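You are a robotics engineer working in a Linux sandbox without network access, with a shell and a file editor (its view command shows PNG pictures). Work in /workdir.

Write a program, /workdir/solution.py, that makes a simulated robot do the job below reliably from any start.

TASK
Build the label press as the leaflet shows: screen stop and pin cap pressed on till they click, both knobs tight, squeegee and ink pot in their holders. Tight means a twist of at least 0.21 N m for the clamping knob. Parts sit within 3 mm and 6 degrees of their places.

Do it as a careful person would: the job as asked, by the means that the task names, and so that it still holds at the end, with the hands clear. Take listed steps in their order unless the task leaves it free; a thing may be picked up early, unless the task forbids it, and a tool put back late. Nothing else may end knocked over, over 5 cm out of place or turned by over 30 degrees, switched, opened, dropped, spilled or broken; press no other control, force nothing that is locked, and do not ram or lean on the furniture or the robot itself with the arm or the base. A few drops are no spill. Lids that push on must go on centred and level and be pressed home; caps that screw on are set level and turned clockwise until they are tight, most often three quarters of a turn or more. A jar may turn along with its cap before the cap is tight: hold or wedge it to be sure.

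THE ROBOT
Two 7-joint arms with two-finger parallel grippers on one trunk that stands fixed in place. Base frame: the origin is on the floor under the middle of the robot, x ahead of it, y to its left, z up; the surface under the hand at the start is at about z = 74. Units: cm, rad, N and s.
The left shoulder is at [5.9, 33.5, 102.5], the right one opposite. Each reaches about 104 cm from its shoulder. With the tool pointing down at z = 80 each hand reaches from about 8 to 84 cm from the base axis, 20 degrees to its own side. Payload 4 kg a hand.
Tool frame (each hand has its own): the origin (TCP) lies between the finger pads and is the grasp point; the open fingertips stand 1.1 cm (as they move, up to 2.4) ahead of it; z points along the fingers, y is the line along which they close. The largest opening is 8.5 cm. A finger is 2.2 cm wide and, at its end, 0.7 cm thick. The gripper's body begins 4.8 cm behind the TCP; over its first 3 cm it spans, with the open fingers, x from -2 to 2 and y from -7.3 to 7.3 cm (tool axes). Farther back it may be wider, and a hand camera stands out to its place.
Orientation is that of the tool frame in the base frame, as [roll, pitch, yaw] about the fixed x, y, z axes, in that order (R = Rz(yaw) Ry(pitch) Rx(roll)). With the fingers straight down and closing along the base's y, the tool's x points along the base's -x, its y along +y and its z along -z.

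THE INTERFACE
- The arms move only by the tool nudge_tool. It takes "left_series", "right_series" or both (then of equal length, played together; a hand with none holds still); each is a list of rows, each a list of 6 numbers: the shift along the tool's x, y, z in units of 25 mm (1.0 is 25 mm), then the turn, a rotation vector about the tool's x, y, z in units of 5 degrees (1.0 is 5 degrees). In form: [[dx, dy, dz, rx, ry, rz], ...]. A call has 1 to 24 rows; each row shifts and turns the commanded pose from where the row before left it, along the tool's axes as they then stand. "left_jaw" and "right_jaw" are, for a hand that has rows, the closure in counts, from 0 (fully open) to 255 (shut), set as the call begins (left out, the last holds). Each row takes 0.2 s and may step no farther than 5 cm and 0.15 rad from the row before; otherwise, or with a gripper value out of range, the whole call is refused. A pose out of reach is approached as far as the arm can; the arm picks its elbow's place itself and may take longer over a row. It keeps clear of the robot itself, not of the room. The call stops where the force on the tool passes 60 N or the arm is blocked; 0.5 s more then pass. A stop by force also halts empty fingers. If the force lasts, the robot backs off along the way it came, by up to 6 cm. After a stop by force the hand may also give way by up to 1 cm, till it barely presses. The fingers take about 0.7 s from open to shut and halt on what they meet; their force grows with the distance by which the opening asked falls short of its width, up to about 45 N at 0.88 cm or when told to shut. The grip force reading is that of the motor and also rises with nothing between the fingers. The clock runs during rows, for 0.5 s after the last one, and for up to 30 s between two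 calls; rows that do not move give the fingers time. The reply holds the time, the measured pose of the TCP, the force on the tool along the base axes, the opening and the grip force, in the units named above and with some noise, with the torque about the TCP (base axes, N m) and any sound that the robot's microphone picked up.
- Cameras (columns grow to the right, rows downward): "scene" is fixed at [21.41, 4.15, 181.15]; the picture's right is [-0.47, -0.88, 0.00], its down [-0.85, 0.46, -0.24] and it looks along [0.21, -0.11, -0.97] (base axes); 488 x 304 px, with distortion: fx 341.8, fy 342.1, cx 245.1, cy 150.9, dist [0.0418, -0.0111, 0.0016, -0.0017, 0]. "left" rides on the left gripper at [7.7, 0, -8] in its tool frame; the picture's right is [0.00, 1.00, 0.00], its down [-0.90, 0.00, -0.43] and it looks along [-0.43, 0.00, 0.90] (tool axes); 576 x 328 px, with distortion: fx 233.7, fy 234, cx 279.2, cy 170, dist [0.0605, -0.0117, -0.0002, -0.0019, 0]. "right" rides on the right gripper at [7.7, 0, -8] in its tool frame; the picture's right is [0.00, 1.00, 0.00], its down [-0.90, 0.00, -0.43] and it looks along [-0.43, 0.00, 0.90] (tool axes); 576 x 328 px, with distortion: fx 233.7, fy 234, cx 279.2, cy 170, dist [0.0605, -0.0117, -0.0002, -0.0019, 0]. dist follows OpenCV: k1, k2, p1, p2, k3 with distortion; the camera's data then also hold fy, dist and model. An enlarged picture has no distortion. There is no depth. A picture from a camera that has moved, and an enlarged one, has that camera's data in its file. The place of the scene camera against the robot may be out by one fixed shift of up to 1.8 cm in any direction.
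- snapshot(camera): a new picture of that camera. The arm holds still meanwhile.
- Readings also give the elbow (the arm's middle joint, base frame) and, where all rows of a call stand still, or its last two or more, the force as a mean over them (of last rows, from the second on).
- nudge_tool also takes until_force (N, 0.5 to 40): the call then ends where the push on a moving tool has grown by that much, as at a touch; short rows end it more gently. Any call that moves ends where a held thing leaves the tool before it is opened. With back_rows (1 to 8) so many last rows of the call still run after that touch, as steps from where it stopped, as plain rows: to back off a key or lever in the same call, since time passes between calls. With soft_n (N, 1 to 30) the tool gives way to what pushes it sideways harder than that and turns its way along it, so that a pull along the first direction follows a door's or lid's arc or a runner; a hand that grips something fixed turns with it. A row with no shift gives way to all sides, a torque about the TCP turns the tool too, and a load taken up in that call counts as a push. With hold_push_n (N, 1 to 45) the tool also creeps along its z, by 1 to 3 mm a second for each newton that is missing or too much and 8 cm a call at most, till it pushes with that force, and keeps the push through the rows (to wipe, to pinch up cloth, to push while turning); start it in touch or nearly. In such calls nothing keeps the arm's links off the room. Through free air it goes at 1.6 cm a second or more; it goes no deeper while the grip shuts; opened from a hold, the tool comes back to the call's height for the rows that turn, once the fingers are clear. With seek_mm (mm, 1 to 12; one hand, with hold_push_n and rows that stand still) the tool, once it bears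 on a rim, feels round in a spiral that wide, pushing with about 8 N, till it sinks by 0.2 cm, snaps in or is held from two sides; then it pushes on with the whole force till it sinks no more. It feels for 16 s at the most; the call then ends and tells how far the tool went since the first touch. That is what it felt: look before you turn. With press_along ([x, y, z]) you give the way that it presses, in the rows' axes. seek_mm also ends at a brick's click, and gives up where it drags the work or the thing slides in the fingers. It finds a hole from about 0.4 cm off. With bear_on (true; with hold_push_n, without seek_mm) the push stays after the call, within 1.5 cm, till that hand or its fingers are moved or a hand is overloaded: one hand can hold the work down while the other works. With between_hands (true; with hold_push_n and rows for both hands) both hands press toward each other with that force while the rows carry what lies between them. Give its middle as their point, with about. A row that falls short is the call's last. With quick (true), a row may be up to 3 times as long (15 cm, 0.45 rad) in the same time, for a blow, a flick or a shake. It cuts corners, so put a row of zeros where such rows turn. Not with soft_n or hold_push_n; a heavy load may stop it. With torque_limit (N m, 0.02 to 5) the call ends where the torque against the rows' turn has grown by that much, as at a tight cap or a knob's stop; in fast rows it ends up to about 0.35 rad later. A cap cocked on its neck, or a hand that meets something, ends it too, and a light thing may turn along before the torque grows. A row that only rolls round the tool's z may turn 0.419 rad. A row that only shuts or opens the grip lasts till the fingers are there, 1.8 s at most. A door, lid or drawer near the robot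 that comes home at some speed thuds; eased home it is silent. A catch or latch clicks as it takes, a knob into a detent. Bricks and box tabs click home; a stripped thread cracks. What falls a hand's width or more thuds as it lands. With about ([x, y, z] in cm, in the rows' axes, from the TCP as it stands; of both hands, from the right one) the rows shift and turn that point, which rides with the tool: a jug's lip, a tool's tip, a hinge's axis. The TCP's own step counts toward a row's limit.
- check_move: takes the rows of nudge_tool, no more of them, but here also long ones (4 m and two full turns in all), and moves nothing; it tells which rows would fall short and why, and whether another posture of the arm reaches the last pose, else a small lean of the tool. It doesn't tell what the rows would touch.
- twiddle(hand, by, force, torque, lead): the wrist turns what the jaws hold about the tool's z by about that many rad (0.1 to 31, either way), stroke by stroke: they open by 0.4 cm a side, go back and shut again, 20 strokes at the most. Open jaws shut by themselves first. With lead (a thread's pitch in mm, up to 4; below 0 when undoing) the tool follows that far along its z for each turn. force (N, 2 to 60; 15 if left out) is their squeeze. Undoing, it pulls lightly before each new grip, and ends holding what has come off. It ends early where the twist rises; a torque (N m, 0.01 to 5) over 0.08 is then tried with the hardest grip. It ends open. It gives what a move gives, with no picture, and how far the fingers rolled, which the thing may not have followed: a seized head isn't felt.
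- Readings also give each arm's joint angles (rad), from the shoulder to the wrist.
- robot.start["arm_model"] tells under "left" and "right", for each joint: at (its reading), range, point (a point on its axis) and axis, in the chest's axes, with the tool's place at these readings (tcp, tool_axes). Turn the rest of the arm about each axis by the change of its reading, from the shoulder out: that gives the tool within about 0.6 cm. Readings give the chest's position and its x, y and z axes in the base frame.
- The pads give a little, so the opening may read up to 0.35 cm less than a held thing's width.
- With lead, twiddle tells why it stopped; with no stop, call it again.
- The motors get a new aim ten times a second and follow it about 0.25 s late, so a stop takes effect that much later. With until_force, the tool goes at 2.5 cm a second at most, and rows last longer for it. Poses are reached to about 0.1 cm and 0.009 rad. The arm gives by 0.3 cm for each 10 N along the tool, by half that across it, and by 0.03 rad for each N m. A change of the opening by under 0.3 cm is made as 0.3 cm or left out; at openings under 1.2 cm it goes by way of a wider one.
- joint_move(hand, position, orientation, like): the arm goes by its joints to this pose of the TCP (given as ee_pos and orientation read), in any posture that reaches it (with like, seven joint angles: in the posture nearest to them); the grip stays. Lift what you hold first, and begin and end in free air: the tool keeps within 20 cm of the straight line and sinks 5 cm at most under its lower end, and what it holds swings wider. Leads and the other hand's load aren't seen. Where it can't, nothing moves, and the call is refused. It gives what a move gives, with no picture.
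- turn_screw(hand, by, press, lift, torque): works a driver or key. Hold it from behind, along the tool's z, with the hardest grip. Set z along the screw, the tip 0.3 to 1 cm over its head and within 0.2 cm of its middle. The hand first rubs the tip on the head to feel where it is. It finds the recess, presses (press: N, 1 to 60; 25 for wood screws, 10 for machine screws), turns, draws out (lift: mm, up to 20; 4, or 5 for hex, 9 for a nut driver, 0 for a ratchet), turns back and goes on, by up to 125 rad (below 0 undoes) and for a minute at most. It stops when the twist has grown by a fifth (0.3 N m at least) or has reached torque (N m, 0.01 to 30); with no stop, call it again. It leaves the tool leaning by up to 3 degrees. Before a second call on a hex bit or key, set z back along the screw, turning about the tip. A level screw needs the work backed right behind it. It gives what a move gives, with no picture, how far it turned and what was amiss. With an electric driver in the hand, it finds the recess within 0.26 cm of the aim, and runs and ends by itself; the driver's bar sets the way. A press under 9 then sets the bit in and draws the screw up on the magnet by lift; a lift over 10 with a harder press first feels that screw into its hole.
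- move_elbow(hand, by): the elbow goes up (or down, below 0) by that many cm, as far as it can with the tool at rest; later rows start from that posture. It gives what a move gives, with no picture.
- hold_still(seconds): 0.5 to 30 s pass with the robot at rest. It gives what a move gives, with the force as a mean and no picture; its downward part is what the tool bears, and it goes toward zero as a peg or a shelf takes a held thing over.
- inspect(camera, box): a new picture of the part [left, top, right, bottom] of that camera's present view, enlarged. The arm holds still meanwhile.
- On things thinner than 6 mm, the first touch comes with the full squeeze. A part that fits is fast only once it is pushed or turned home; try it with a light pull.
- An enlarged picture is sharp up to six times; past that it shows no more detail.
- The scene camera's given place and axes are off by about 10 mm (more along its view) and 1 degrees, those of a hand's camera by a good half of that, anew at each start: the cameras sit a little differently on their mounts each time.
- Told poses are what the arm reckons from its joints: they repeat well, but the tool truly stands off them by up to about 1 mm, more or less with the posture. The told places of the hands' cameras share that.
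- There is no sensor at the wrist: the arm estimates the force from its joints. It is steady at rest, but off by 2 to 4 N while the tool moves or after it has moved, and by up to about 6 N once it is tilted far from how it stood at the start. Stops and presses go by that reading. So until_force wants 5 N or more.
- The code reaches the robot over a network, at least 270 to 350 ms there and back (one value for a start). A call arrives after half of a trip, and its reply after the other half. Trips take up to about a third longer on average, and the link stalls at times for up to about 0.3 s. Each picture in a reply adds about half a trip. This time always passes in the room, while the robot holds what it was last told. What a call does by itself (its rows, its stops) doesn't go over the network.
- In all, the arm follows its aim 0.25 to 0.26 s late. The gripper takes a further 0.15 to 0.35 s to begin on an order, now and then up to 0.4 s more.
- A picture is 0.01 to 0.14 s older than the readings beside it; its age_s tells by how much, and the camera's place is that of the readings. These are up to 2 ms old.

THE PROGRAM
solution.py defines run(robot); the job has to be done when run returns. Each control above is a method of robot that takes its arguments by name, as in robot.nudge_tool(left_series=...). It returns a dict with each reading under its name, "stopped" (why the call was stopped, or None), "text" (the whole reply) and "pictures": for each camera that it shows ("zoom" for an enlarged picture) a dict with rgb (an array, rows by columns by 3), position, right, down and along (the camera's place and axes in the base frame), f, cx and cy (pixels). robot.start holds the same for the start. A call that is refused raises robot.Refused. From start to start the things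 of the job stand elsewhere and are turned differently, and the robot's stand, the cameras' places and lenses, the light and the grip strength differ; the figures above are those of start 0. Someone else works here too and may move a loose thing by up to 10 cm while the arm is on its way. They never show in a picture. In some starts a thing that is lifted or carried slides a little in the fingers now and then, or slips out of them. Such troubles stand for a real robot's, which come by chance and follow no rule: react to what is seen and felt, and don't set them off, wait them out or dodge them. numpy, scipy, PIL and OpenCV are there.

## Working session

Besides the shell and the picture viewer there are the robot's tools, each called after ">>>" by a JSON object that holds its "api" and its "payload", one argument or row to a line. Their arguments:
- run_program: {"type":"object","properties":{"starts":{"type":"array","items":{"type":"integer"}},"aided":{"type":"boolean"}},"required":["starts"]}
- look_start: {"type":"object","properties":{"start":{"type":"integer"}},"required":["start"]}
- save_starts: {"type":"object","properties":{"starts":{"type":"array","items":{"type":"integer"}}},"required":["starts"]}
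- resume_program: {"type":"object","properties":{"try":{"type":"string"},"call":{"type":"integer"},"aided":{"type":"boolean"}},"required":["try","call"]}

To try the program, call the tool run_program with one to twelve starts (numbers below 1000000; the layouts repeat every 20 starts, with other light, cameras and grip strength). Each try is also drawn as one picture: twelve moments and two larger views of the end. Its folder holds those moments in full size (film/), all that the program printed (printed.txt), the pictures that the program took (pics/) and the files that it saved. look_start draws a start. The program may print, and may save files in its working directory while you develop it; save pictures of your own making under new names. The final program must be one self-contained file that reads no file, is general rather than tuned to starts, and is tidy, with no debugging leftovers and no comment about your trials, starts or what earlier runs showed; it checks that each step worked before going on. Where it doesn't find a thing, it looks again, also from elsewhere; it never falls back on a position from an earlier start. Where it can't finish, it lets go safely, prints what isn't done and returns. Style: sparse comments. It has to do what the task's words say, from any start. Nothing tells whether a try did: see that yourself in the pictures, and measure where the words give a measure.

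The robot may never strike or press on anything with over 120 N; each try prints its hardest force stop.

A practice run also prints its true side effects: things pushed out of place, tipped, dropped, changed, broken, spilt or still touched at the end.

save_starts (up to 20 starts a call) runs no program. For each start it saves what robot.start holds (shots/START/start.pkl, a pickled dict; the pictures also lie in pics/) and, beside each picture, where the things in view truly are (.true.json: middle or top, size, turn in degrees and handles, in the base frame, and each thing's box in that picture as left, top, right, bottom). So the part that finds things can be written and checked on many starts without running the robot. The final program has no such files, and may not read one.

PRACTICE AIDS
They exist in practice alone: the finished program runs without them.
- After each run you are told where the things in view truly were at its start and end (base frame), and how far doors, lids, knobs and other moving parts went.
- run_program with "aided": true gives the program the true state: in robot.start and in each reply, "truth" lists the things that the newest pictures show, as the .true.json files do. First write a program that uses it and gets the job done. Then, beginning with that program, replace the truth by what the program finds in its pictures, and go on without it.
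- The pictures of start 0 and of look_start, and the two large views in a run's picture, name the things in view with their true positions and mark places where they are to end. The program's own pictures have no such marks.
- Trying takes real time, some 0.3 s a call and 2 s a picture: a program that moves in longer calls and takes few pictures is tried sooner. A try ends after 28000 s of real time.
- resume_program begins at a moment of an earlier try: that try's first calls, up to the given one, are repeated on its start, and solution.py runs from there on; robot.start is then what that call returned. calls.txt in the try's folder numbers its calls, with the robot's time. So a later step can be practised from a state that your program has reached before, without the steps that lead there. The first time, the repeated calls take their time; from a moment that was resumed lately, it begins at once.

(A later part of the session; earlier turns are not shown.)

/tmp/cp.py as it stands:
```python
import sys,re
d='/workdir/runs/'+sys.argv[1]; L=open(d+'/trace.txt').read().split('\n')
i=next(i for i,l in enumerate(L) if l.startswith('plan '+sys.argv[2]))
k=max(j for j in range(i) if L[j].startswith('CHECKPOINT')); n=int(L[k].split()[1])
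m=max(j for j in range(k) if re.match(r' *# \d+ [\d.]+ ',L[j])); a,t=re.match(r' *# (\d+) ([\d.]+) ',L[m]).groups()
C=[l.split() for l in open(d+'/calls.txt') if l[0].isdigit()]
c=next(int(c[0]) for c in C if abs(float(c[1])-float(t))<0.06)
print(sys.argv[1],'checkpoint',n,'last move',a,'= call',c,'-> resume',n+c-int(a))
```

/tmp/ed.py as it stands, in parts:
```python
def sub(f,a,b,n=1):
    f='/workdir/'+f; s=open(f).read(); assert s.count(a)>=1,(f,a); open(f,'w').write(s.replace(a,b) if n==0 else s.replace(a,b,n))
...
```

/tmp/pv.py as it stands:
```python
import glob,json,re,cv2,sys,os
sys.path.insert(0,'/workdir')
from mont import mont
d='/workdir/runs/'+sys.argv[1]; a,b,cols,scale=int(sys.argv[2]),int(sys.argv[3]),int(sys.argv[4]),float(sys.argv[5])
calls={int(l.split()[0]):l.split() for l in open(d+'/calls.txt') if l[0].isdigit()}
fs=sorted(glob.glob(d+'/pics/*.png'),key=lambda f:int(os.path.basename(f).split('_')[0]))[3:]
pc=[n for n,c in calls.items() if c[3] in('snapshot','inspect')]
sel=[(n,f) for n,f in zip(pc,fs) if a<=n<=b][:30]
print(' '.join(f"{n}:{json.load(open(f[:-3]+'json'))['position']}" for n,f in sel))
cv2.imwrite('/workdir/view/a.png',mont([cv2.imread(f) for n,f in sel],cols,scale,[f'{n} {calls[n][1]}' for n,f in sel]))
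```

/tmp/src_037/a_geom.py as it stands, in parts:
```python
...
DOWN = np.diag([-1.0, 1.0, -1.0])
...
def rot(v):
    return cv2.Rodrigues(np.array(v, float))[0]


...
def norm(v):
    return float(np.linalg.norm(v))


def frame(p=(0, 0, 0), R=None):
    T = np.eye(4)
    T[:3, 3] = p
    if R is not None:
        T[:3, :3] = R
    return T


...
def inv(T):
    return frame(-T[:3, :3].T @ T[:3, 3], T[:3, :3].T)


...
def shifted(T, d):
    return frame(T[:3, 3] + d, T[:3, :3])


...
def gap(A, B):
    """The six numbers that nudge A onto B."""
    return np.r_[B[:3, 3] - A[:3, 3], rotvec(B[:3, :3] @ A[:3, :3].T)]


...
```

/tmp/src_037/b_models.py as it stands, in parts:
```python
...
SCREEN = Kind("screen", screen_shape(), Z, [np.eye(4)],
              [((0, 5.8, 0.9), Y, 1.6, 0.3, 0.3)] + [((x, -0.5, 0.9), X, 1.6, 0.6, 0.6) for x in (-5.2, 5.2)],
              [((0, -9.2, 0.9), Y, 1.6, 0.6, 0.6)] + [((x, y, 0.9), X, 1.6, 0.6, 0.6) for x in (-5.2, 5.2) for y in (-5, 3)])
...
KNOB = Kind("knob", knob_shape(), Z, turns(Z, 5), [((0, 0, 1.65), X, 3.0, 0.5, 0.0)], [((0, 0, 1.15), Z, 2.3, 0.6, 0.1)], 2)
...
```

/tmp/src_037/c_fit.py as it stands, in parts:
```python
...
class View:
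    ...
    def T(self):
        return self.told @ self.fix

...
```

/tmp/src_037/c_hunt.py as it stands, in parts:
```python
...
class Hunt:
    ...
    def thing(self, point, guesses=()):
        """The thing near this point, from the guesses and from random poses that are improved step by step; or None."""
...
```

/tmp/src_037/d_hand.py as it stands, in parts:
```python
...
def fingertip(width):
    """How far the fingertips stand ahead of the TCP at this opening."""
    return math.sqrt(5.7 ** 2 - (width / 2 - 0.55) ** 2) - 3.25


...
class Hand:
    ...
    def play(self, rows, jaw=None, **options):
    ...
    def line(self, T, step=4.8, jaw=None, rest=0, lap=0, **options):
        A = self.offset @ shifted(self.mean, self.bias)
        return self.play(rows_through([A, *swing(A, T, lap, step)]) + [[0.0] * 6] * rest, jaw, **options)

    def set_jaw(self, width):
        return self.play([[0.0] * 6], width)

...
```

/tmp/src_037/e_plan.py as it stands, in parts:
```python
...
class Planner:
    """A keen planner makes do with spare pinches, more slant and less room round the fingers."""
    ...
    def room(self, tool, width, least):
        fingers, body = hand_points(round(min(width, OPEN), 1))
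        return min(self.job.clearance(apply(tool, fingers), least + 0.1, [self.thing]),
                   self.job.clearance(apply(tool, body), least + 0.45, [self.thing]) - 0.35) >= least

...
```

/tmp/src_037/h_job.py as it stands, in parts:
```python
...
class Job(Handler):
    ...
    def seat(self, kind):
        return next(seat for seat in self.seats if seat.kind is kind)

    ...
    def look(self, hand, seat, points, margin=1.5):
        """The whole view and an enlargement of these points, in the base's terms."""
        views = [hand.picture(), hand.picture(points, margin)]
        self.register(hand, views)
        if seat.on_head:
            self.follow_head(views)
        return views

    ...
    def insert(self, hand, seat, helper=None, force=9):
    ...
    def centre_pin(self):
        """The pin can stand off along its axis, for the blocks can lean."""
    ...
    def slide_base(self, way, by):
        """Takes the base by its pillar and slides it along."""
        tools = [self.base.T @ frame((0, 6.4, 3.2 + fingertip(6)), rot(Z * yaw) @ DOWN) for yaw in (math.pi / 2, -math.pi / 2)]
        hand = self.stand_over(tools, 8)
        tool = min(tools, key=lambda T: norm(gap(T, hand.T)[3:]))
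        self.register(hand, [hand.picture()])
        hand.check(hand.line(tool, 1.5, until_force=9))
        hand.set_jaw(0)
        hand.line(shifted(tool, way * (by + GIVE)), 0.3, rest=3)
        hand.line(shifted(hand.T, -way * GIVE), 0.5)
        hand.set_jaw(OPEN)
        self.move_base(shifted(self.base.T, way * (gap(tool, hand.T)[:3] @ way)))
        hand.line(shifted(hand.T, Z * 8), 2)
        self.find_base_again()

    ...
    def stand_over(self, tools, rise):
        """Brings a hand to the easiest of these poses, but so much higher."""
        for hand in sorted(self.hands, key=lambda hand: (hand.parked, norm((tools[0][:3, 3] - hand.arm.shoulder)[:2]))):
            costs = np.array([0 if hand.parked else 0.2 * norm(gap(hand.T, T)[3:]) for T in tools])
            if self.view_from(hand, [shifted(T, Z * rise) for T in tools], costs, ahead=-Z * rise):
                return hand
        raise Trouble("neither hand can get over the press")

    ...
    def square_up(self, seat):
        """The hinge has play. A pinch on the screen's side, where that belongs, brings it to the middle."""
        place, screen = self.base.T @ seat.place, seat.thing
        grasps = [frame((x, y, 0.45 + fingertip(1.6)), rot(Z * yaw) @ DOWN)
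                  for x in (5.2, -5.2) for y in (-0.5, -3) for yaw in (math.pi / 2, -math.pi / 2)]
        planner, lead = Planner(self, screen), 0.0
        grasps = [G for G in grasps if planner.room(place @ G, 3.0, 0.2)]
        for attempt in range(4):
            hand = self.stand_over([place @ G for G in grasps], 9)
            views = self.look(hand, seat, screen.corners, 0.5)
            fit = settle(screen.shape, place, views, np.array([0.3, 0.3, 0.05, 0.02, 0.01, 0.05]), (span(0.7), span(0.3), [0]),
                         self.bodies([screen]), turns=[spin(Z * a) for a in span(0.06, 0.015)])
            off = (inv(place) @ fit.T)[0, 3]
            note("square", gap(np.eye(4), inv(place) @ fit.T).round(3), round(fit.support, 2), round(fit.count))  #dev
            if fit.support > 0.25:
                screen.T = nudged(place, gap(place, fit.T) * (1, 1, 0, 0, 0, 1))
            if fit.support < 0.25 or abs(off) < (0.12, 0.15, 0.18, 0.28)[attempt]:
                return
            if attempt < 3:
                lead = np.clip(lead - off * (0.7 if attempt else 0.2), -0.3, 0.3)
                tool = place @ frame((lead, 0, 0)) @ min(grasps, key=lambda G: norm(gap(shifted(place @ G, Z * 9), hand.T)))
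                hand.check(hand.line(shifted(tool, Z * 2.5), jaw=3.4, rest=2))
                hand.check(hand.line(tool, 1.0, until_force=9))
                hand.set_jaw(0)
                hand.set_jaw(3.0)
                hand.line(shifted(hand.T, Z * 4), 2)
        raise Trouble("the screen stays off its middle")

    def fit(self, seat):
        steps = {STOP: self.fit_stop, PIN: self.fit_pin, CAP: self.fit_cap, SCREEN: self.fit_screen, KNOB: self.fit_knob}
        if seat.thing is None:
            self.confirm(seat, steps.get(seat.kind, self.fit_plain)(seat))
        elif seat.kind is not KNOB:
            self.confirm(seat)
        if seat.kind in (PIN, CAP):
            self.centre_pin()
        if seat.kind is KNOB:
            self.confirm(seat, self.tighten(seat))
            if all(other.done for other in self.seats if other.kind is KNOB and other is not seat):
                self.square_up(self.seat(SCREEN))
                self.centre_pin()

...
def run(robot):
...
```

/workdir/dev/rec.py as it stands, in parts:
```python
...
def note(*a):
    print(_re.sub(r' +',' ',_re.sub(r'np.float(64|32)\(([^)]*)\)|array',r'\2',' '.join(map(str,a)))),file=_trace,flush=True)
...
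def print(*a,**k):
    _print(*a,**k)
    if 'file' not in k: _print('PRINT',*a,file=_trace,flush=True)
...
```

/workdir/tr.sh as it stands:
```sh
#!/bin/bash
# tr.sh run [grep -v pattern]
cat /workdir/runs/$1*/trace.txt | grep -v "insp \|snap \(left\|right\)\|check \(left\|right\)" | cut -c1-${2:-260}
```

View /workdir/runs/037_start504/film.png

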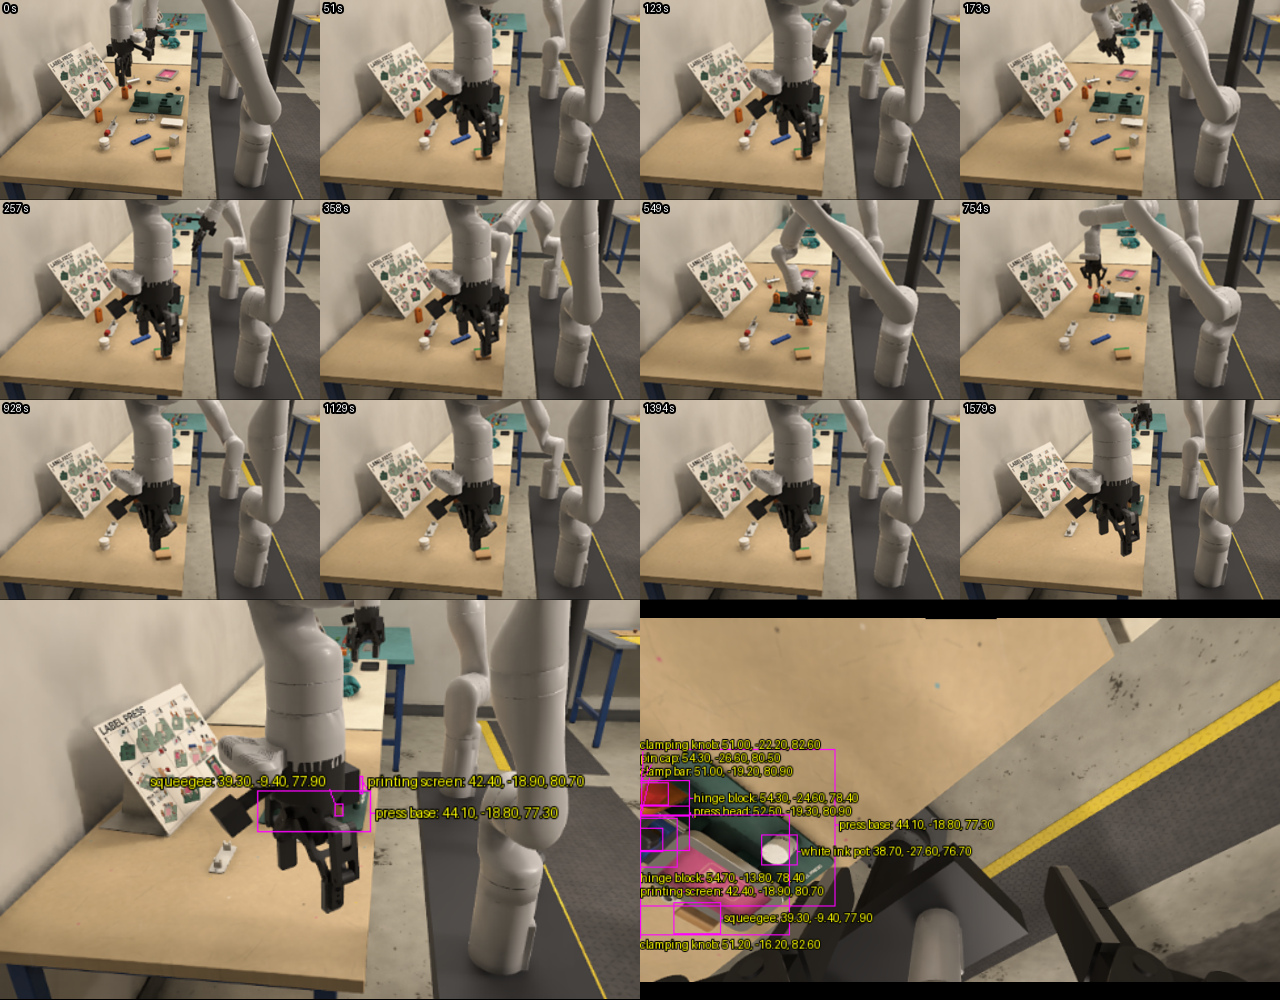

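```bash
cd /workdir && for d in runs/029_* runs/028_* runs/027_*; do echo "${d#runs/} sq: $(grep '^square' $d/trace.txt | tail -1 | cut -c8-60) | $(grep '^TRUE screen \[' $d/trace.txt | cut -c6-40) | $(grep '^TRUE press head' $d/trace.txt | cut -c12-40) | $(grep '^TRUE clamp' $d/trace.txt | cut -c12-40) n=$(grep -c '^square' $d/trace.txt)"; done; for r in 029_start321 029_start336 028_start332 028_start316; do echo == $r; ./tr.sh $r 170 | grep -v "joint\|move_" | grep -B5 -A9 "PRINT the fingers missed" | grep "relook\|PRINT\|found\|left_jaw': 255\|right_jaw': 255"; done
```

```text
029_start304 sq: [-0.031 0.016 -0.044 -0.001 -0.013 0.009] 0.67 679 | screen [ 0.05 -0.01 -0.09] 0 1.0 | head [ 0.01 -0.05 -0.06] 0 0. | bar [-0.04 0.1 -0.15] 0 1.0 n=2
029_start309 sq: [ 0.018 0.027 -0.08 0. 0.001 0.002] 0.82 685 | screen [ 0.1 -0.01 -0.09] 0 0.0 | head [-0.02 -0.06 -0.06] 0 0. | bar [-0.12 -0. -0.15] 0 0.0 n=2
029_start310 sq: [ 0.002 0.042 -0.069 -0.001 -0.006 -0.001] 0.68 662 | screen [ 0.09 0.09 -0.09] 0 0.0 | head [ 0.03 -0.06 -0.06] 0 -1 | bar [-0.07 0.1 -0.15] 0 0.0 n=2
029_start311 sq: [ 0.035 0.023 -0.067 -0.002 -0.006 -0.007] 0.75 680 | screen [ 0.08 0.08 -0.09] 0 0.0 | head [ 0.16 -0.05 -0.06] 0 1. | bar [ 0.06 0.12 -0.15] 0 0.0 n=2
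029_start312 sq: [-0.062 0.022 -0.055 -0. -0.006 0.003] 0.84 614 | screen [-0.01 -0.02 -0.09] 0 0.0 | head [ 0.03 0.01 -0.07] 0 -1. | bar [-0.07 0.07 -0.15] 0 0.0 n=1
029_start315 sq: [ 0.077 -0.003 -0.05 -0.001 -0.006 -0.002] 0.73 657 | screen [ 0.12 -0.01 -0.09] 0 0.0 | head [ 0.08 -0.06 -0.06] 0 0. | bar [ 0.1 0. -0.15] 0 0.0 n=2
029_start317 sq: [-0.005 0.011 -0.05 -0.001 -0.005 0.025] 0.79 643 | screen [ 0.07 0.09 -0.09] 0 1.0 | head [-0.13 0.04 -0.06] 0 1.0 | bar [-0.16 0.1 -0.15] 0 1.0 n=1
029_start318 sq: [ 0.02 -0.049 -0.061 -0.001 -0.001 -0.007] 0.85 646 | screen [ 0.09 -0.01 -0.09] 0 -1.0 | head [ 0.14 -0.06 -0.06] 0 -1 | bar [ 0.14 -0. -0.15] 0 -1.0 n=2
029_start319 sq: [-0.001 0.093 -0.053 0.002 -0.007 0.003] 0.8 604 | screen [-0.03 0.08 -0.09] 0 0.0 | head [-0.05 -0.01 -0.06] 0 -1 | bar [-0.09 0.03 -0.15] 0 0.0 n=2
029_start321 sq: [ 0.079 0.047 -0.044 0.002 -0.005 0.007] 0.62 697 | screen [ 0.1 -0.01 -0.09] 0 1.0 | head [ 0. -0.06 -0.06] 0 0.0 | bar [-0.1 0. -0.15] 0 1.0 n=1
029_start333 sq: [ 0.007 0.129 -0.055 0.004 0.004 0.013] 0.8 575 | screen [-0.05 0.09 -0.09] 0 0.0 | head [-0.06 -0.06 -0.06] 0 -1 | bar [-0.02 0.1 -0.15] 0 0.0 n=2
029_start336 sq: [-0.062 0.107 -0.055 -0.003 -0.006 0.003] 0.73 676 | screen [ 0. 0.09 -0.09] 0 0.0 | head [-0. -0.06 -0.06] 0 1.0 | bar [-0. 0.1 -0.15] 0 0.0 n=1
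028_start300 sq: [-0.113 0.115 -0.049 0.001 0.002 -0.018] 0.78 596 | screen [-0.13 0.07 -0.09] 0 -1.0 | head [ 0.16 0.01 -0.06] 0 -1. | bar [ 0.02 0.14 -0.15] 0 -1.0 n=1
028_start301 sq: [ 0. 0.088 -0.05 0.003 -0.005 0.004] 0.8 565 | screen [-0.01 -0.01 -0.09] 0 0.0 | head [ 0.03 -0.06 -0.06] 0 0. | bar [-0.07 0.1 -0.15] 0 0.0 n=2
028_start302 sq: [ 0.067 0.108 -0.042 -0.001 -0.004 -0.001] 0.71 668 | screen [ 0.1 0.09 -0.09] 0 0.0 | head [ 0.11 -0.06 -0.06] 0 0. | bar [ 0.01 0.1 -0.15] 0 0.0 n=1
028_start303 sq: [-0.009 0.072 -0.096 0.002 -0.009 0.006] 0.71 603 | screen [ 0.11 -0.03 -0.09] 0 0.0 | head [ 0.11 -0.11 -0.06] 0 0. | bar [ 0.04 0.05 -0.15] 0 1.0 n=2
028_start305 sq: [ 0.101 0.131 -0.091 0.005 0.006 0.014] 0.84 606 | screen [ 0.09 0.09 -0.09] 0 1.0 | head [ 0.02 -0.05 -0.06] 0 0. | bar [-0. 0.11 -0.15] 0 1.0 n=1
028_start306 sq: [-0.022 0.091 -0.081 -0.002 0.001 0.006] 0.81 665 | screen [ 0.01 0.09 -0.09] 0 0.0 | head [-0.03 0.04 -0.06] 0 0.0 | bar [-0.13 0.2 -0.15] 0 1.0 n=2
028_start307 sq: [-0.003 0.119 -0.053 -0.001 -0.002 -0.012] 0.78 651 | screen [ 0.07 0.09 -0.09] 0 0.0 | head [ 0.14 -0.09 -0.06] 0 0. | bar [ 0.2 0.07 -0.15] 0 0.0 n=1
028_start308 sq: [ 0.059 0.048 -0.056 -0.001 -0.007 0.005] 0.66 691 | screen [ 0.11 -0.02 -0.09] 0 1.0 | head [ 0.08 -0.05 -0.06] 0 1. | bar [ 0.19 0. -0.15] 0 1.0 n=2
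028_start313 sq: [-0.009 0.191 -0.047 -0.003 0.003 -0.002] 0.79 566 | screen [-0.04 0.09 -0.09] 0 0.0 | head [-0.12 -0.06 -0.06] 0 -1 | bar [ 6.09 -1.37 -2.65] 43 8. n=2
028_start314 sq: [-0.098 0.105 -0.066 -0.002 -0.007 -0.008] 0.82 597 | screen [-0.07 -0.01 -0.09] 0 -1.0 | head [ 0.25 -0.15 -0.06] 0 -1 | bar [ 0.07 0. -0.15] 0 -1.0 n=1
028_start316 sq: [ 0.088 -0.006 -0.061 -0.002 -0.006 0.001] 0.71 691 | screen [ 0.22 -0.01 -0.09] 0 0.0 | head [ 0.2 -0.06 -0.06] 0 0.0 | bar [ 0.12 0. -0.15] 0 0.0 n=2
028_start332 sq: [ 0.006 0.002 -0.072 0.002 -0.009 0.009] 0.78 596 | screen [ 0.12 0.06 -0.09] 0 1.0 | head [ 0.03 -0. -0.07] 0 1.0 | bar [-0.05 0.06 -0.15] 0 1.0 n=1
027_start211 sq: [ 0.01 0.07 -0.044 0.005 -0.012 -0.002] 0.62 681 | screen [ 0.09 0.08 -0.09] 0 0.0 | head [ 0.1 -0.05 -0.06] 0 1.0 | bar [ 0.1 0.11 -0.15] 0 0.0 n=2
027_start213 sq:  | screen [47.61 -2.1 -6.09] 0 -32.0 | head [37.12 14.59 -5.26] 0 -4 | bar [-16.38 -19.72 -6.55] 0 - n=0
027_start214 sq: [ 0.03 0.076 -0.019 0.001 -0.004 0.007] 0.72 672 | screen [ 0.14 0.09 -0.09] 0 0.0 | head [ 0.09 -0.06 -0.06] 0 0. | bar [ 0.02 0.1 -0.15] 0 0.0 n=2
027_start215 sq: [ 0.074 0.041 -0.03 0. -0.012 0.002] 0.74 652 | screen [ 0.12 0.09 -0.09] 0 0.0 | head [ 0.09 -0.06 -0.06] 0 0. | bar [ 0.21 0. -0.15] 0 0.0 n=2
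027_start216 sq: [-0.055 0.043 -0.098 -0.002 -0.001 0.003] 0.76 672 | screen [-0. 0.09 -0.09] 0 0.0 | head [ 0.12 -0.06 -0.06] 0 -1 | bar [ 0.02 0.1 -0.15] 0 0.0 n=2
027_start217 sq: [ 0.006 -0.051 -0.071 -0.003 -0.004 0.004] 0.73 675 | screen [ 0.07 -0.11 -0.09] 0 0.0 | head [ 0.13 -0.06 -0.06] 0 0. | bar [ 0.11 -0. -0.15] 0 0.0 n=2
027_start218 sq: [ 0.017 -0.035 -0.064 -0.002 -0.006 -0.002] 0.67 673 | screen [ 0.09 -0.01 -0.09] 0 0.0 | head [ 0.18 -0.06 -0.06] 0 0. | bar [ 0.06 -0. -0.15] 0 0.0 n=2
027_start219 sq: [ 0.022 0.059 -0.069 0.002 -0.003 0.002] 0.85 598 | screen [-0.03 -0.02 -0.09] 0 0.0 | head [ 0.09 -0.1 -0.06] 0 0.0 | bar [ 0.04 0.05 -0.15] 0 0.0 n=2
027_start224 sq: [-0.036 0.096 -0.071 -0.003 -0.006 -0.02 ] 0.84 691 | screen [ 0.04 0.09 -0.09] 0 -1.0 | head [ 0.17 -0.05 -0.06] 0 -1 | bar [ 0.11 0.11 -0.15] 0 -1.0 n=1
027_start225 sq: [-0.077 0.043 -0.063 0.004 0.002 0.012] 0.79 624 | screen [-0.13 0.08 -0.09] 0 1.0 | head [ 0.02 -0.05 -0.06] 0 0. | bar [-0.02 0.11 -0.15] 0 1.0 n=2
027_start229 sq: [-0.042 0.064 -0.071 -0.002 -0.002 -0.005] 0.81 637 | screen [-0. 0.09 -0.09] 0 0.0 | head [ 0.11 -0.06 -0.06] 0 0. | bar [ 0.11 0.2 -0.15] 0 0.0 n=1
027_start232 sq: [ 0.027 0.1 -0.028 0.003 -0.003 -0.002] 0.72 663 | screen [ 0.04 0.18 -0.09] 0 0.0 | head [ 0.17 0.08 -0.07] 0 -1. | bar [-0. 0.14 -0.15] 0 0.0 n=1
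== 029_start321
 # 582 1109.5 nudge l1 [21.11, -35.43, 77.52] F[-0.6, 0.3, 0.2] w0.0 {'left_jaw': 255} 
PRINT the fingers missed the knob
found knob [ 24.41 -44.21 75.14] -9 [-0. 0. 1.] 1.28
== 029_start336
 # 216 374.5 nudge l1 [32.16, 4.41, 76.52] F[-2.5, -0.4, 1.4] w0.0 {'left_jaw': 255} 
PRINT the fingers missed the platen
found platen [41.76 5.84 74.89] 21 [-0. -0. 1.] 1.79
== 028_start332
 # 515 801.5 nudge l1 [24.52, 36.2, 76.76] F[-3.8, -2.3, 3.5] w0.0 {'left_jaw': 255} 
PRINT the fingers missed the clamp bar
found clamp bar [28.46 43.76 74.52] -1 [-0. 0. 1.] 1.58
== 028_start316
 # 667 1090.9 nudge l1 [26.39, -25.74, 77.43] F[-0.2, 1.0, -0.1] w0.0 {'left_jaw': 255} 
PRINT the fingers missed the knob
relook knob [ 0.25 -0.01 -0. -0. -0. 0. ] 0.6 0.77
 # 681 1115.2 nudge r1 [53.0, -45.78, 77.52] F[0.7, -0.4, 1.4] w2.88 {'right_jaw': 255} 
```

```bash
cd /workdir && for r in 509 517 518; do echo $r; awk '$1>=135 && $1<=200 && $4!="check_move"{printf "%s:%s ", $1,substr($4,1,4)}' runs/037_start$r/calls.txt; echo; done
```

```text
509
136:join 138:nudg 139:snap 143:nudg 145:insp 146:nudg 147:nudg 148:nudg 149:nudg 150:nudg 152:nudg 154:join 156:nudg 157:snap 158:insp 161:nudg 162:move 163:insp 166:nudg 167:insp 170:nudg 171:insp 173:nudg 175:join 177:nudg 178:insp 182:nudg 183:move 185:insp 186:nudg 187:nudg 188:nudg 189:nudg 190:nudg 191:insp 193:nudg 195:snap 196:insp 197:nudg 198:snap 199:insp 200:nudg 
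517
135:nudg 136:snap 138:nudg 140:join 142:nudg 143:snap 145:nudg 146:join 148:nudg 151:join 153:nudg 155:insp 156:nudg 157:nudg 158:nudg 159:nudg 160:nudg 162:nudg 164:join 166:nudg 167:snap 168:insp 171:nudg 172:insp 175:nudg 176:move 177:insp 180:nudg 181:move 182:insp 185:nudg 186:move 187:insp 191:nudg 193:insp 194:nudg 195:nudg 196:nudg 197:nudg 198:nudg 199:insp 
518
135:insp 136:join 138:nudg 141:join 143:nudg 145:insp 146:nudg 147:nudg 148:nudg 149:nudg 150:nudg 152:nudg 154:join 156:nudg 157:move 158:snap 159:insp 162:nudg 163:nudg 164:join 166:nudg 167:insp 170:nudg 171:nudg 172:insp 174:nudg 176:join 178:nudg 179:insp 181:nudg 184:join 186:nudg 188:insp 189:nudg 190:nudg 191:nudg 192:nudg 193:nudg 194:insp 196:nudg 198:snap 199:insp 200:nudg 
```

```bash
cd /workdir && python3 - <<'E'
import subprocess,cv2,numpy as np
rows=[]
for r,a,b in (('509',145,158),('517',155,168),('518',145,159)):
    print(subprocess.run(['python3','/tmp/pv.py','037_start'+r,str(a),str(b),'3','0.8'],capture_output=True,text=True).stdout[:200])
    rows.append(cv2.imread('view/a.png'))
cv2.imwrite('view/a.png',np.vstack([x[:264] for x in rows]))
import sys; sys.path.insert(0,'/tmp')
from ed import *
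f='src/h_job.py'
sub(f,"off = (inv(place) @ fit.T)[0, 3]","off = (inv(place) @ fit.T)[:2, 3]")
sub(f,'''        for attempt in range(4):
            hand = self.stand_over([place @ G for G in grasps], 9)''','''        for attempt, within in enumerate(((0.12, 0.13), (0.15, 0.16), (0.18, 0.2), (0.28, 0.35))):
            hand = self.stand_over([place @ G for G in grasps], 9)''')
sub(f,"abs(off) < (0.12, 0.15, 0.18, 0.28)[attempt]:","(abs(off) < within).all():")
sub(f,"lead - off * (0.7 if attempt else 0.2)","lead - off[0] * (0.7 if attempt else 0.2)")
sub(f,'''                hand.set_jaw(0)
                hand.set_jaw(3.0)''','''                hand.set_jaw(0)
                hand.line(shifted(tool, place[:3, 1] * np.clip(-1.3 * off[1], -0.35, 0.35)), 0.1)
                hand.set_jaw(3.0)''')
E
grep -n "def square_up" -A29 src/h_job.py; python3 /tmp/cp.py 029_start333 "ink pot"
cat > dev/sq.py <<'E'

def AFTER(job):
    self=job; seat=job.seat(SCREEN)
    for dy in (0.35,-0.35,0.35):
        place=self.base.T@seat.place
        grasps=[frame((x,y,0.45+fingertip(1.6)),rot(Z*yaw)@DOWN) for x in (5.2,-5.2) for y in (-0.5,-3) for yaw in (math.pi/2,-math.pi/2)]
        planner=Planner(self,seat.thing); grasps=[G for G in grasps if planner.room(place@G,3.0,0.2)]
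        hand=self.stand_over([place@G for G in grasps],9); self.look(hand,seat,seat.thing.corners,0.5)
        tool=place@min(grasps,key=lambda G:norm(gap(shifted(place@G,Z*9),hand.T)))
        hand.line(shifted(tool,Z*2.5),jaw=3.4,rest=2); hand.line(tool,1.0,until_force=9); hand.set_jaw(0)
        hand.line(shifted(tool,place[:3,1]*dy),0.1); hand.set_jaw(3.0); hand.line(shifted(hand.T,Z*4),2)
        note('PERTURBED',dy); self.square_up(seat)
    for s in job.seats: s.done=True
E
./res.sh dev/sq.py
```

```text
145:[36.51, 14.71, 94.78] 157:[36.22, 15.28, 107.89] 158:[36.22, 15.29, 107.88]

155:[58.98, 30.37, 94.92] 167:[58.76, 30.23, 107.69] 168:[58.77, 30.23, 107.7]

145:[36.27, -13.95, 86.89] 158:[24.85, -7.43, 108.05] 159:[24.86, -7.44, 108.05]

477:    def square_up(self, seat):
478-        """The hinge has play. A pinch on the screen's side, where that belongs, brings it to the middle."""
479-        place, screen = self.base.T @ seat.place, seat.thing
480-        grasps = [frame((x, y, 0.45 + fingertip(1.6)), rot(Z * yaw) @ DOWN)
481-                  for x in (5.2, -5.2) for y in (-0.5, -3) for yaw in (math.pi / 2, -math.pi / 2)]
482-        planner, lead = Planner(self, screen), 0.0
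483-        grasps = [G for G in grasps if planner.room(place @ G, 3.0, 0.2)]
484-        for attempt, within in enumerate(((0.12, 0.13), (0.15, 0.16), (0.18, 0.2), (0.28, 0.35))):
485-            hand = self.stand_over([place @ G for G in grasps], 9)
486-            views = self.look(hand, seat, screen.corners, 0.5)
487-            fit = settle(screen.shape, place, views, np.array([0.3, 0.3, 0.05, 0.02, 0.01, 0.05]), (span(0.7), span(0.3), [0]),
488-                         self.bodies([screen]), turns=[spin(Z * a) for a in span(0.06, 0.015)])
489-            off = (inv(place) @ fit.T)[:2, 3]
490-            note("square", gap(np.eye(4), inv(place) @ fit.T).round(3), round(fit.support, 2), round(fit.count))  #dev
491-            if fit.support > 0.25:
492-                screen.T = nudged(place, gap(place, fit.T) * (1, 1, 0, 0, 0, 1))
493-            if fit.support < 0.25 or (abs(off) < within).all():
494-                return
495-            if attempt < 3:
496-                lead = np.clip(lead - off[0] * (0.7 if attempt else 0.2), -0.3, 0.3)
497-                tool = place @ frame((lead, 0, 0)) @ min(grasps, key=lambda G: norm(gap(shifted(place @ G, Z * 9), hand.T)))
498-                hand.check(hand.line(shifted(tool, Z * 2.5), jaw=3.4, rest=2))
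499-                hand.check(hand.line(tool, 1.0, until_force=9))
500-                hand.set_jaw(0)
501-                hand.line(shifted(tool, place[:3, 1] * np.clip(-1.3 * off[1], -0.35, 0.35)), 0.1)
502-                hand.set_jaw(3.0)
503-                hand.line(shifted(hand.T, Z * 4), 2)
504-        raise Trouble("the screen stays off its middle")
505-
506-    def fit(self, seat):
029_start333 checkpoint 687 last move 685 = call 685 -> resume 687
2802 solution.py
```

View /workdir/view/a.png

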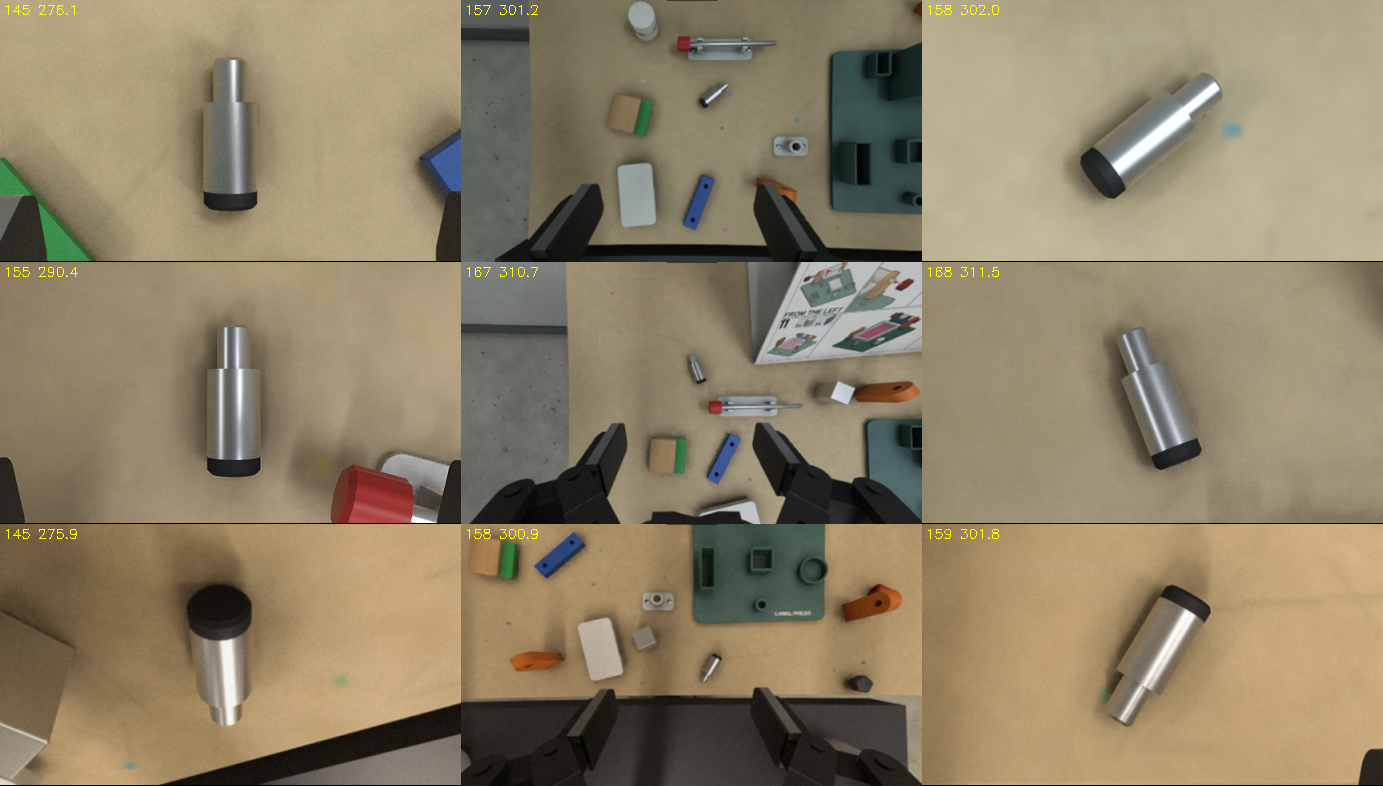

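>>> {"api": "resume_program", "payload": {
  "try": "029_start333",
  "call": 687,
  "aided": true
}}

```text
start 333: the program ran to its end; ended at 1468 s after 82 calls; force stops 0; side effects: none; picture: runs/038_start333/film.png
truly, at the start (base frame, cm): press base middle [48.3, -19.9, 77.3], turned -92.0 degrees; platen post middle [37.9, 14.8, 76.0], turned 174.0 degrees; label platen middle [52.9, 4.3, 75.0], turned -77.0 degrees; hinge block middle [68.0, -17.4, 77.7], turned 24.0 degrees; hinge block middle [65.9, -33.5, 77.7], turned -83.0 degrees; press head middle [70.5, -57.6, 75.7], turned -45.0 degrees; hinge pin middle [61.4, 8.4, 76.4], turned 0.0 degrees; printing screen middle [43.3, -67.4, 74.7], turned 146.0 degrees; clamp bar middle [36.0, -3.3, 74.5], turned 176.0 degrees; squeegee middle [49.0, 27.6, 74.9], turned -87.0 degrees; white ink pot middle [36.2, 3.2, 76.0], turned -156.0 degrees; pin cap middle [58.4, -36.3, 75.0], turned 112.0 degrees; screen stop middle [44.5, 15.2, 74.9], turned -55.0 degrees; clamping knob middle [46.5, -38.1, 75.1], turned 73.0 degrees; clamping knob middle [49.5, -46.4, 75.1], turned -22.0 degrees; leaflet middle [82.8, -25.5, 87.3], turned -94.0 degrees
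truly, at the end (base frame, cm): press base middle [48.3, -19.9, 77.3], turned -92.0 degrees; platen post middle [45.1, -19.7, 76.7], turned 178.0 degrees; label platen middle [45.1, -19.8, 78.7], turned 88.0 degrees; hinge block middle [59.0, -14.9, 78.4], turned 87.0 degrees; hinge block middle [58.5, -25.6, 78.4], turned -92.0 degrees; press head middle [56.8, -20.1, 80.9], turned -93.0 degrees; hinge pin middle [58.8, -19.8, 80.4], turned 177.0 degrees; printing screen middle [46.8, -19.8, 80.7], turned -91.0 degrees; clamp bar middle [55.4, -20.1, 80.9], turned 88.0 degrees; squeegee middle [49.0, 27.6, 74.9], turned -87.0 degrees; white ink pot middle [36.3, 2.8, 76.0], turned -156.0 degrees; pin cap middle [58.4, -27.6, 80.4], turned 177.0 degrees; screen stop middle [37.6, -19.5, 77.4], turned -52.0 degrees; clamping knob middle [55.5, -17.0, 82.6], turned -102.0 degrees; clamping knob middle [55.2, -23.0, 82.6], turned 176.0 degrees
The press is built.
# worst 38.56 hinge pin [-0.09 -0.01 -0.2 ] t0 y0; pin cap [ 0.04 -0.17 -0.2 ] t0 y0; knob [-0.21  0.11 -0.15] t0 y0; knob [-0.2  -0.01 -0.15] t0 y0; ink pot [-31.22  -7.69  -0.78] t0 y0; squeegee [-38.2    4.25  -3.1 ] t0 y5
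# real 165 s, waiting 162 s; robot 1467 s
```

```bash
cd /workdir && ./tr.sh 038 150 | grep "square\|PERT\|register\|^head\|PRINT\|TRUE"
```

```text
register [ 0.011 -0.01 0.004 -0.005 0.001 -0.003] 0.82 596
head [-0.027 -0.007 0.001 0. 0.002 -0.003] 0.71 32
PERTURBED 0.35
register [-0.002 -0.005 0.048 -0.005 0.001 -0.003] 0.79 596
head [-0.028 0.044 0.003 0. 0.001 -0.002] 0.65 35
square [ 0.042 0.177 -0.052 0.004 0.004 0.013] 0.8 574
register [ 0.021 0.014 0.009 -0.006 0.002 -0.003] 0.81 587
head [-0.029 0.007 0.001 0. 0.001 -0.001] 0.69 33
square [ 0.063 0.107 -0.045 0.004 0.003 0.017] 0.8 576
register [-0.017 -0.006 0.019 -0.005 0.001 -0.003] 0.8 592
head [-0.03 0.004 0.001 0. 0.001 -0.001] 0.7 32
PERTURBED -0.35
register [-0.013 -0.021 0.035 -0.005 0.001 -0.003] 0.79 593
head [-0.028 -0.01 0.001 0. 0.001 -0.002] 0.71 32
square [ 0.034 0.125 -0.064 0.004 0.002 0.017] 0.79 574
register [ 0.006 0.002 0.02 -0.005 0.001 -0.003] 0.79 592
head [-0.029 -0.011 0.001 0. 0.001 -0.002] 0.72 31
PERTURBED 0.35
register [-0.005 -0.025 0.016 -0.005 0.001 -0.003] 0.79 589
head [-0.031 0.047 0.003 0. 0.001 -0. ] 0.69 33
square [ 0.04 0.186 -0.057 0.004 0.002 0.015] 0.79 572
register [ 0.032 -0.037 0.01 -0.005 0.001 -0.003] 0.82 586
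head [-0.03 0.001 0.001 0. 0.001 -0.001] 0.69 33
square [ 0.039 0.115 -0.052 0.004 0.003 0.017] 0.8 574
PRINT The press is built.
TRUE screen stop [-0.07 -0.01 -0.06] 0 0
TRUE platen post [-0.1 -0. -0.1] 0 0.0
TRUE platen [-0. -0. -0.09] 0 0.0
TRUE hinge block [ 0.02 0.04 -0.1 ] 0 -1.0
TRUE hinge block [ 0.03 -0.13 -0.1 ] 0 0.0
TRUE press head [-0.06 -0.06 -0.06] 0 -1.0
TRUE hinge pin [-0.09 -0.01 -0.2 ] 0 0
TRUE pin cap [ 0.04 -0.17 -0.2 ] 0 0
TRUE screen [-0.05 0.09 -0.09] 0 1.0
TRUE clamp bar [-0.02 0.1 -0.15] 0 0.0
TRUE knob [-0.21 0.11 -0.15] 0 0
TRUE knob [-0.2 -0.01 -0.15] 0 0
TRUE ink pot [-31.22 -7.69 -0.78] 0 0
TRUE squeegee [-38.2 4.25 -3.1 ] 0 5.0
PRINT # worst 38.56 hinge pin [-0.09 -0.01 -0.2 ] t0 y0; pin cap [ 0.04 -0.17 -0.2 ] t0 y0; knob [-0.21  0.11 -0.15] t0 y0; knob [-0.2  -0.01 -0.15] t
PRINT # real 165 s, waiting 162 s; robot 1467 s
```

```bash
cd /workdir && python3 - <<'E'
import sys; sys.path.insert(0,'/tmp')
from ed import *
f='src/h_job.py'
sub(f,'''            self.centre_pin()
        if seat.kind is KNOB:''','''            self.centre_pin()
        if seat.kind is SCREEN:
            self.square_up(seat)
        if seat.kind is KNOB:''')
sub(f,"The hinge has play. A pinch on the screen's side, where that belongs, brings it to the middle.","The hinge and the studs have play. A pinch on the screen's side, where that belongs, brings it to the middle.")
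E
./build.sh dev
```

```text
2790 solution.py
```

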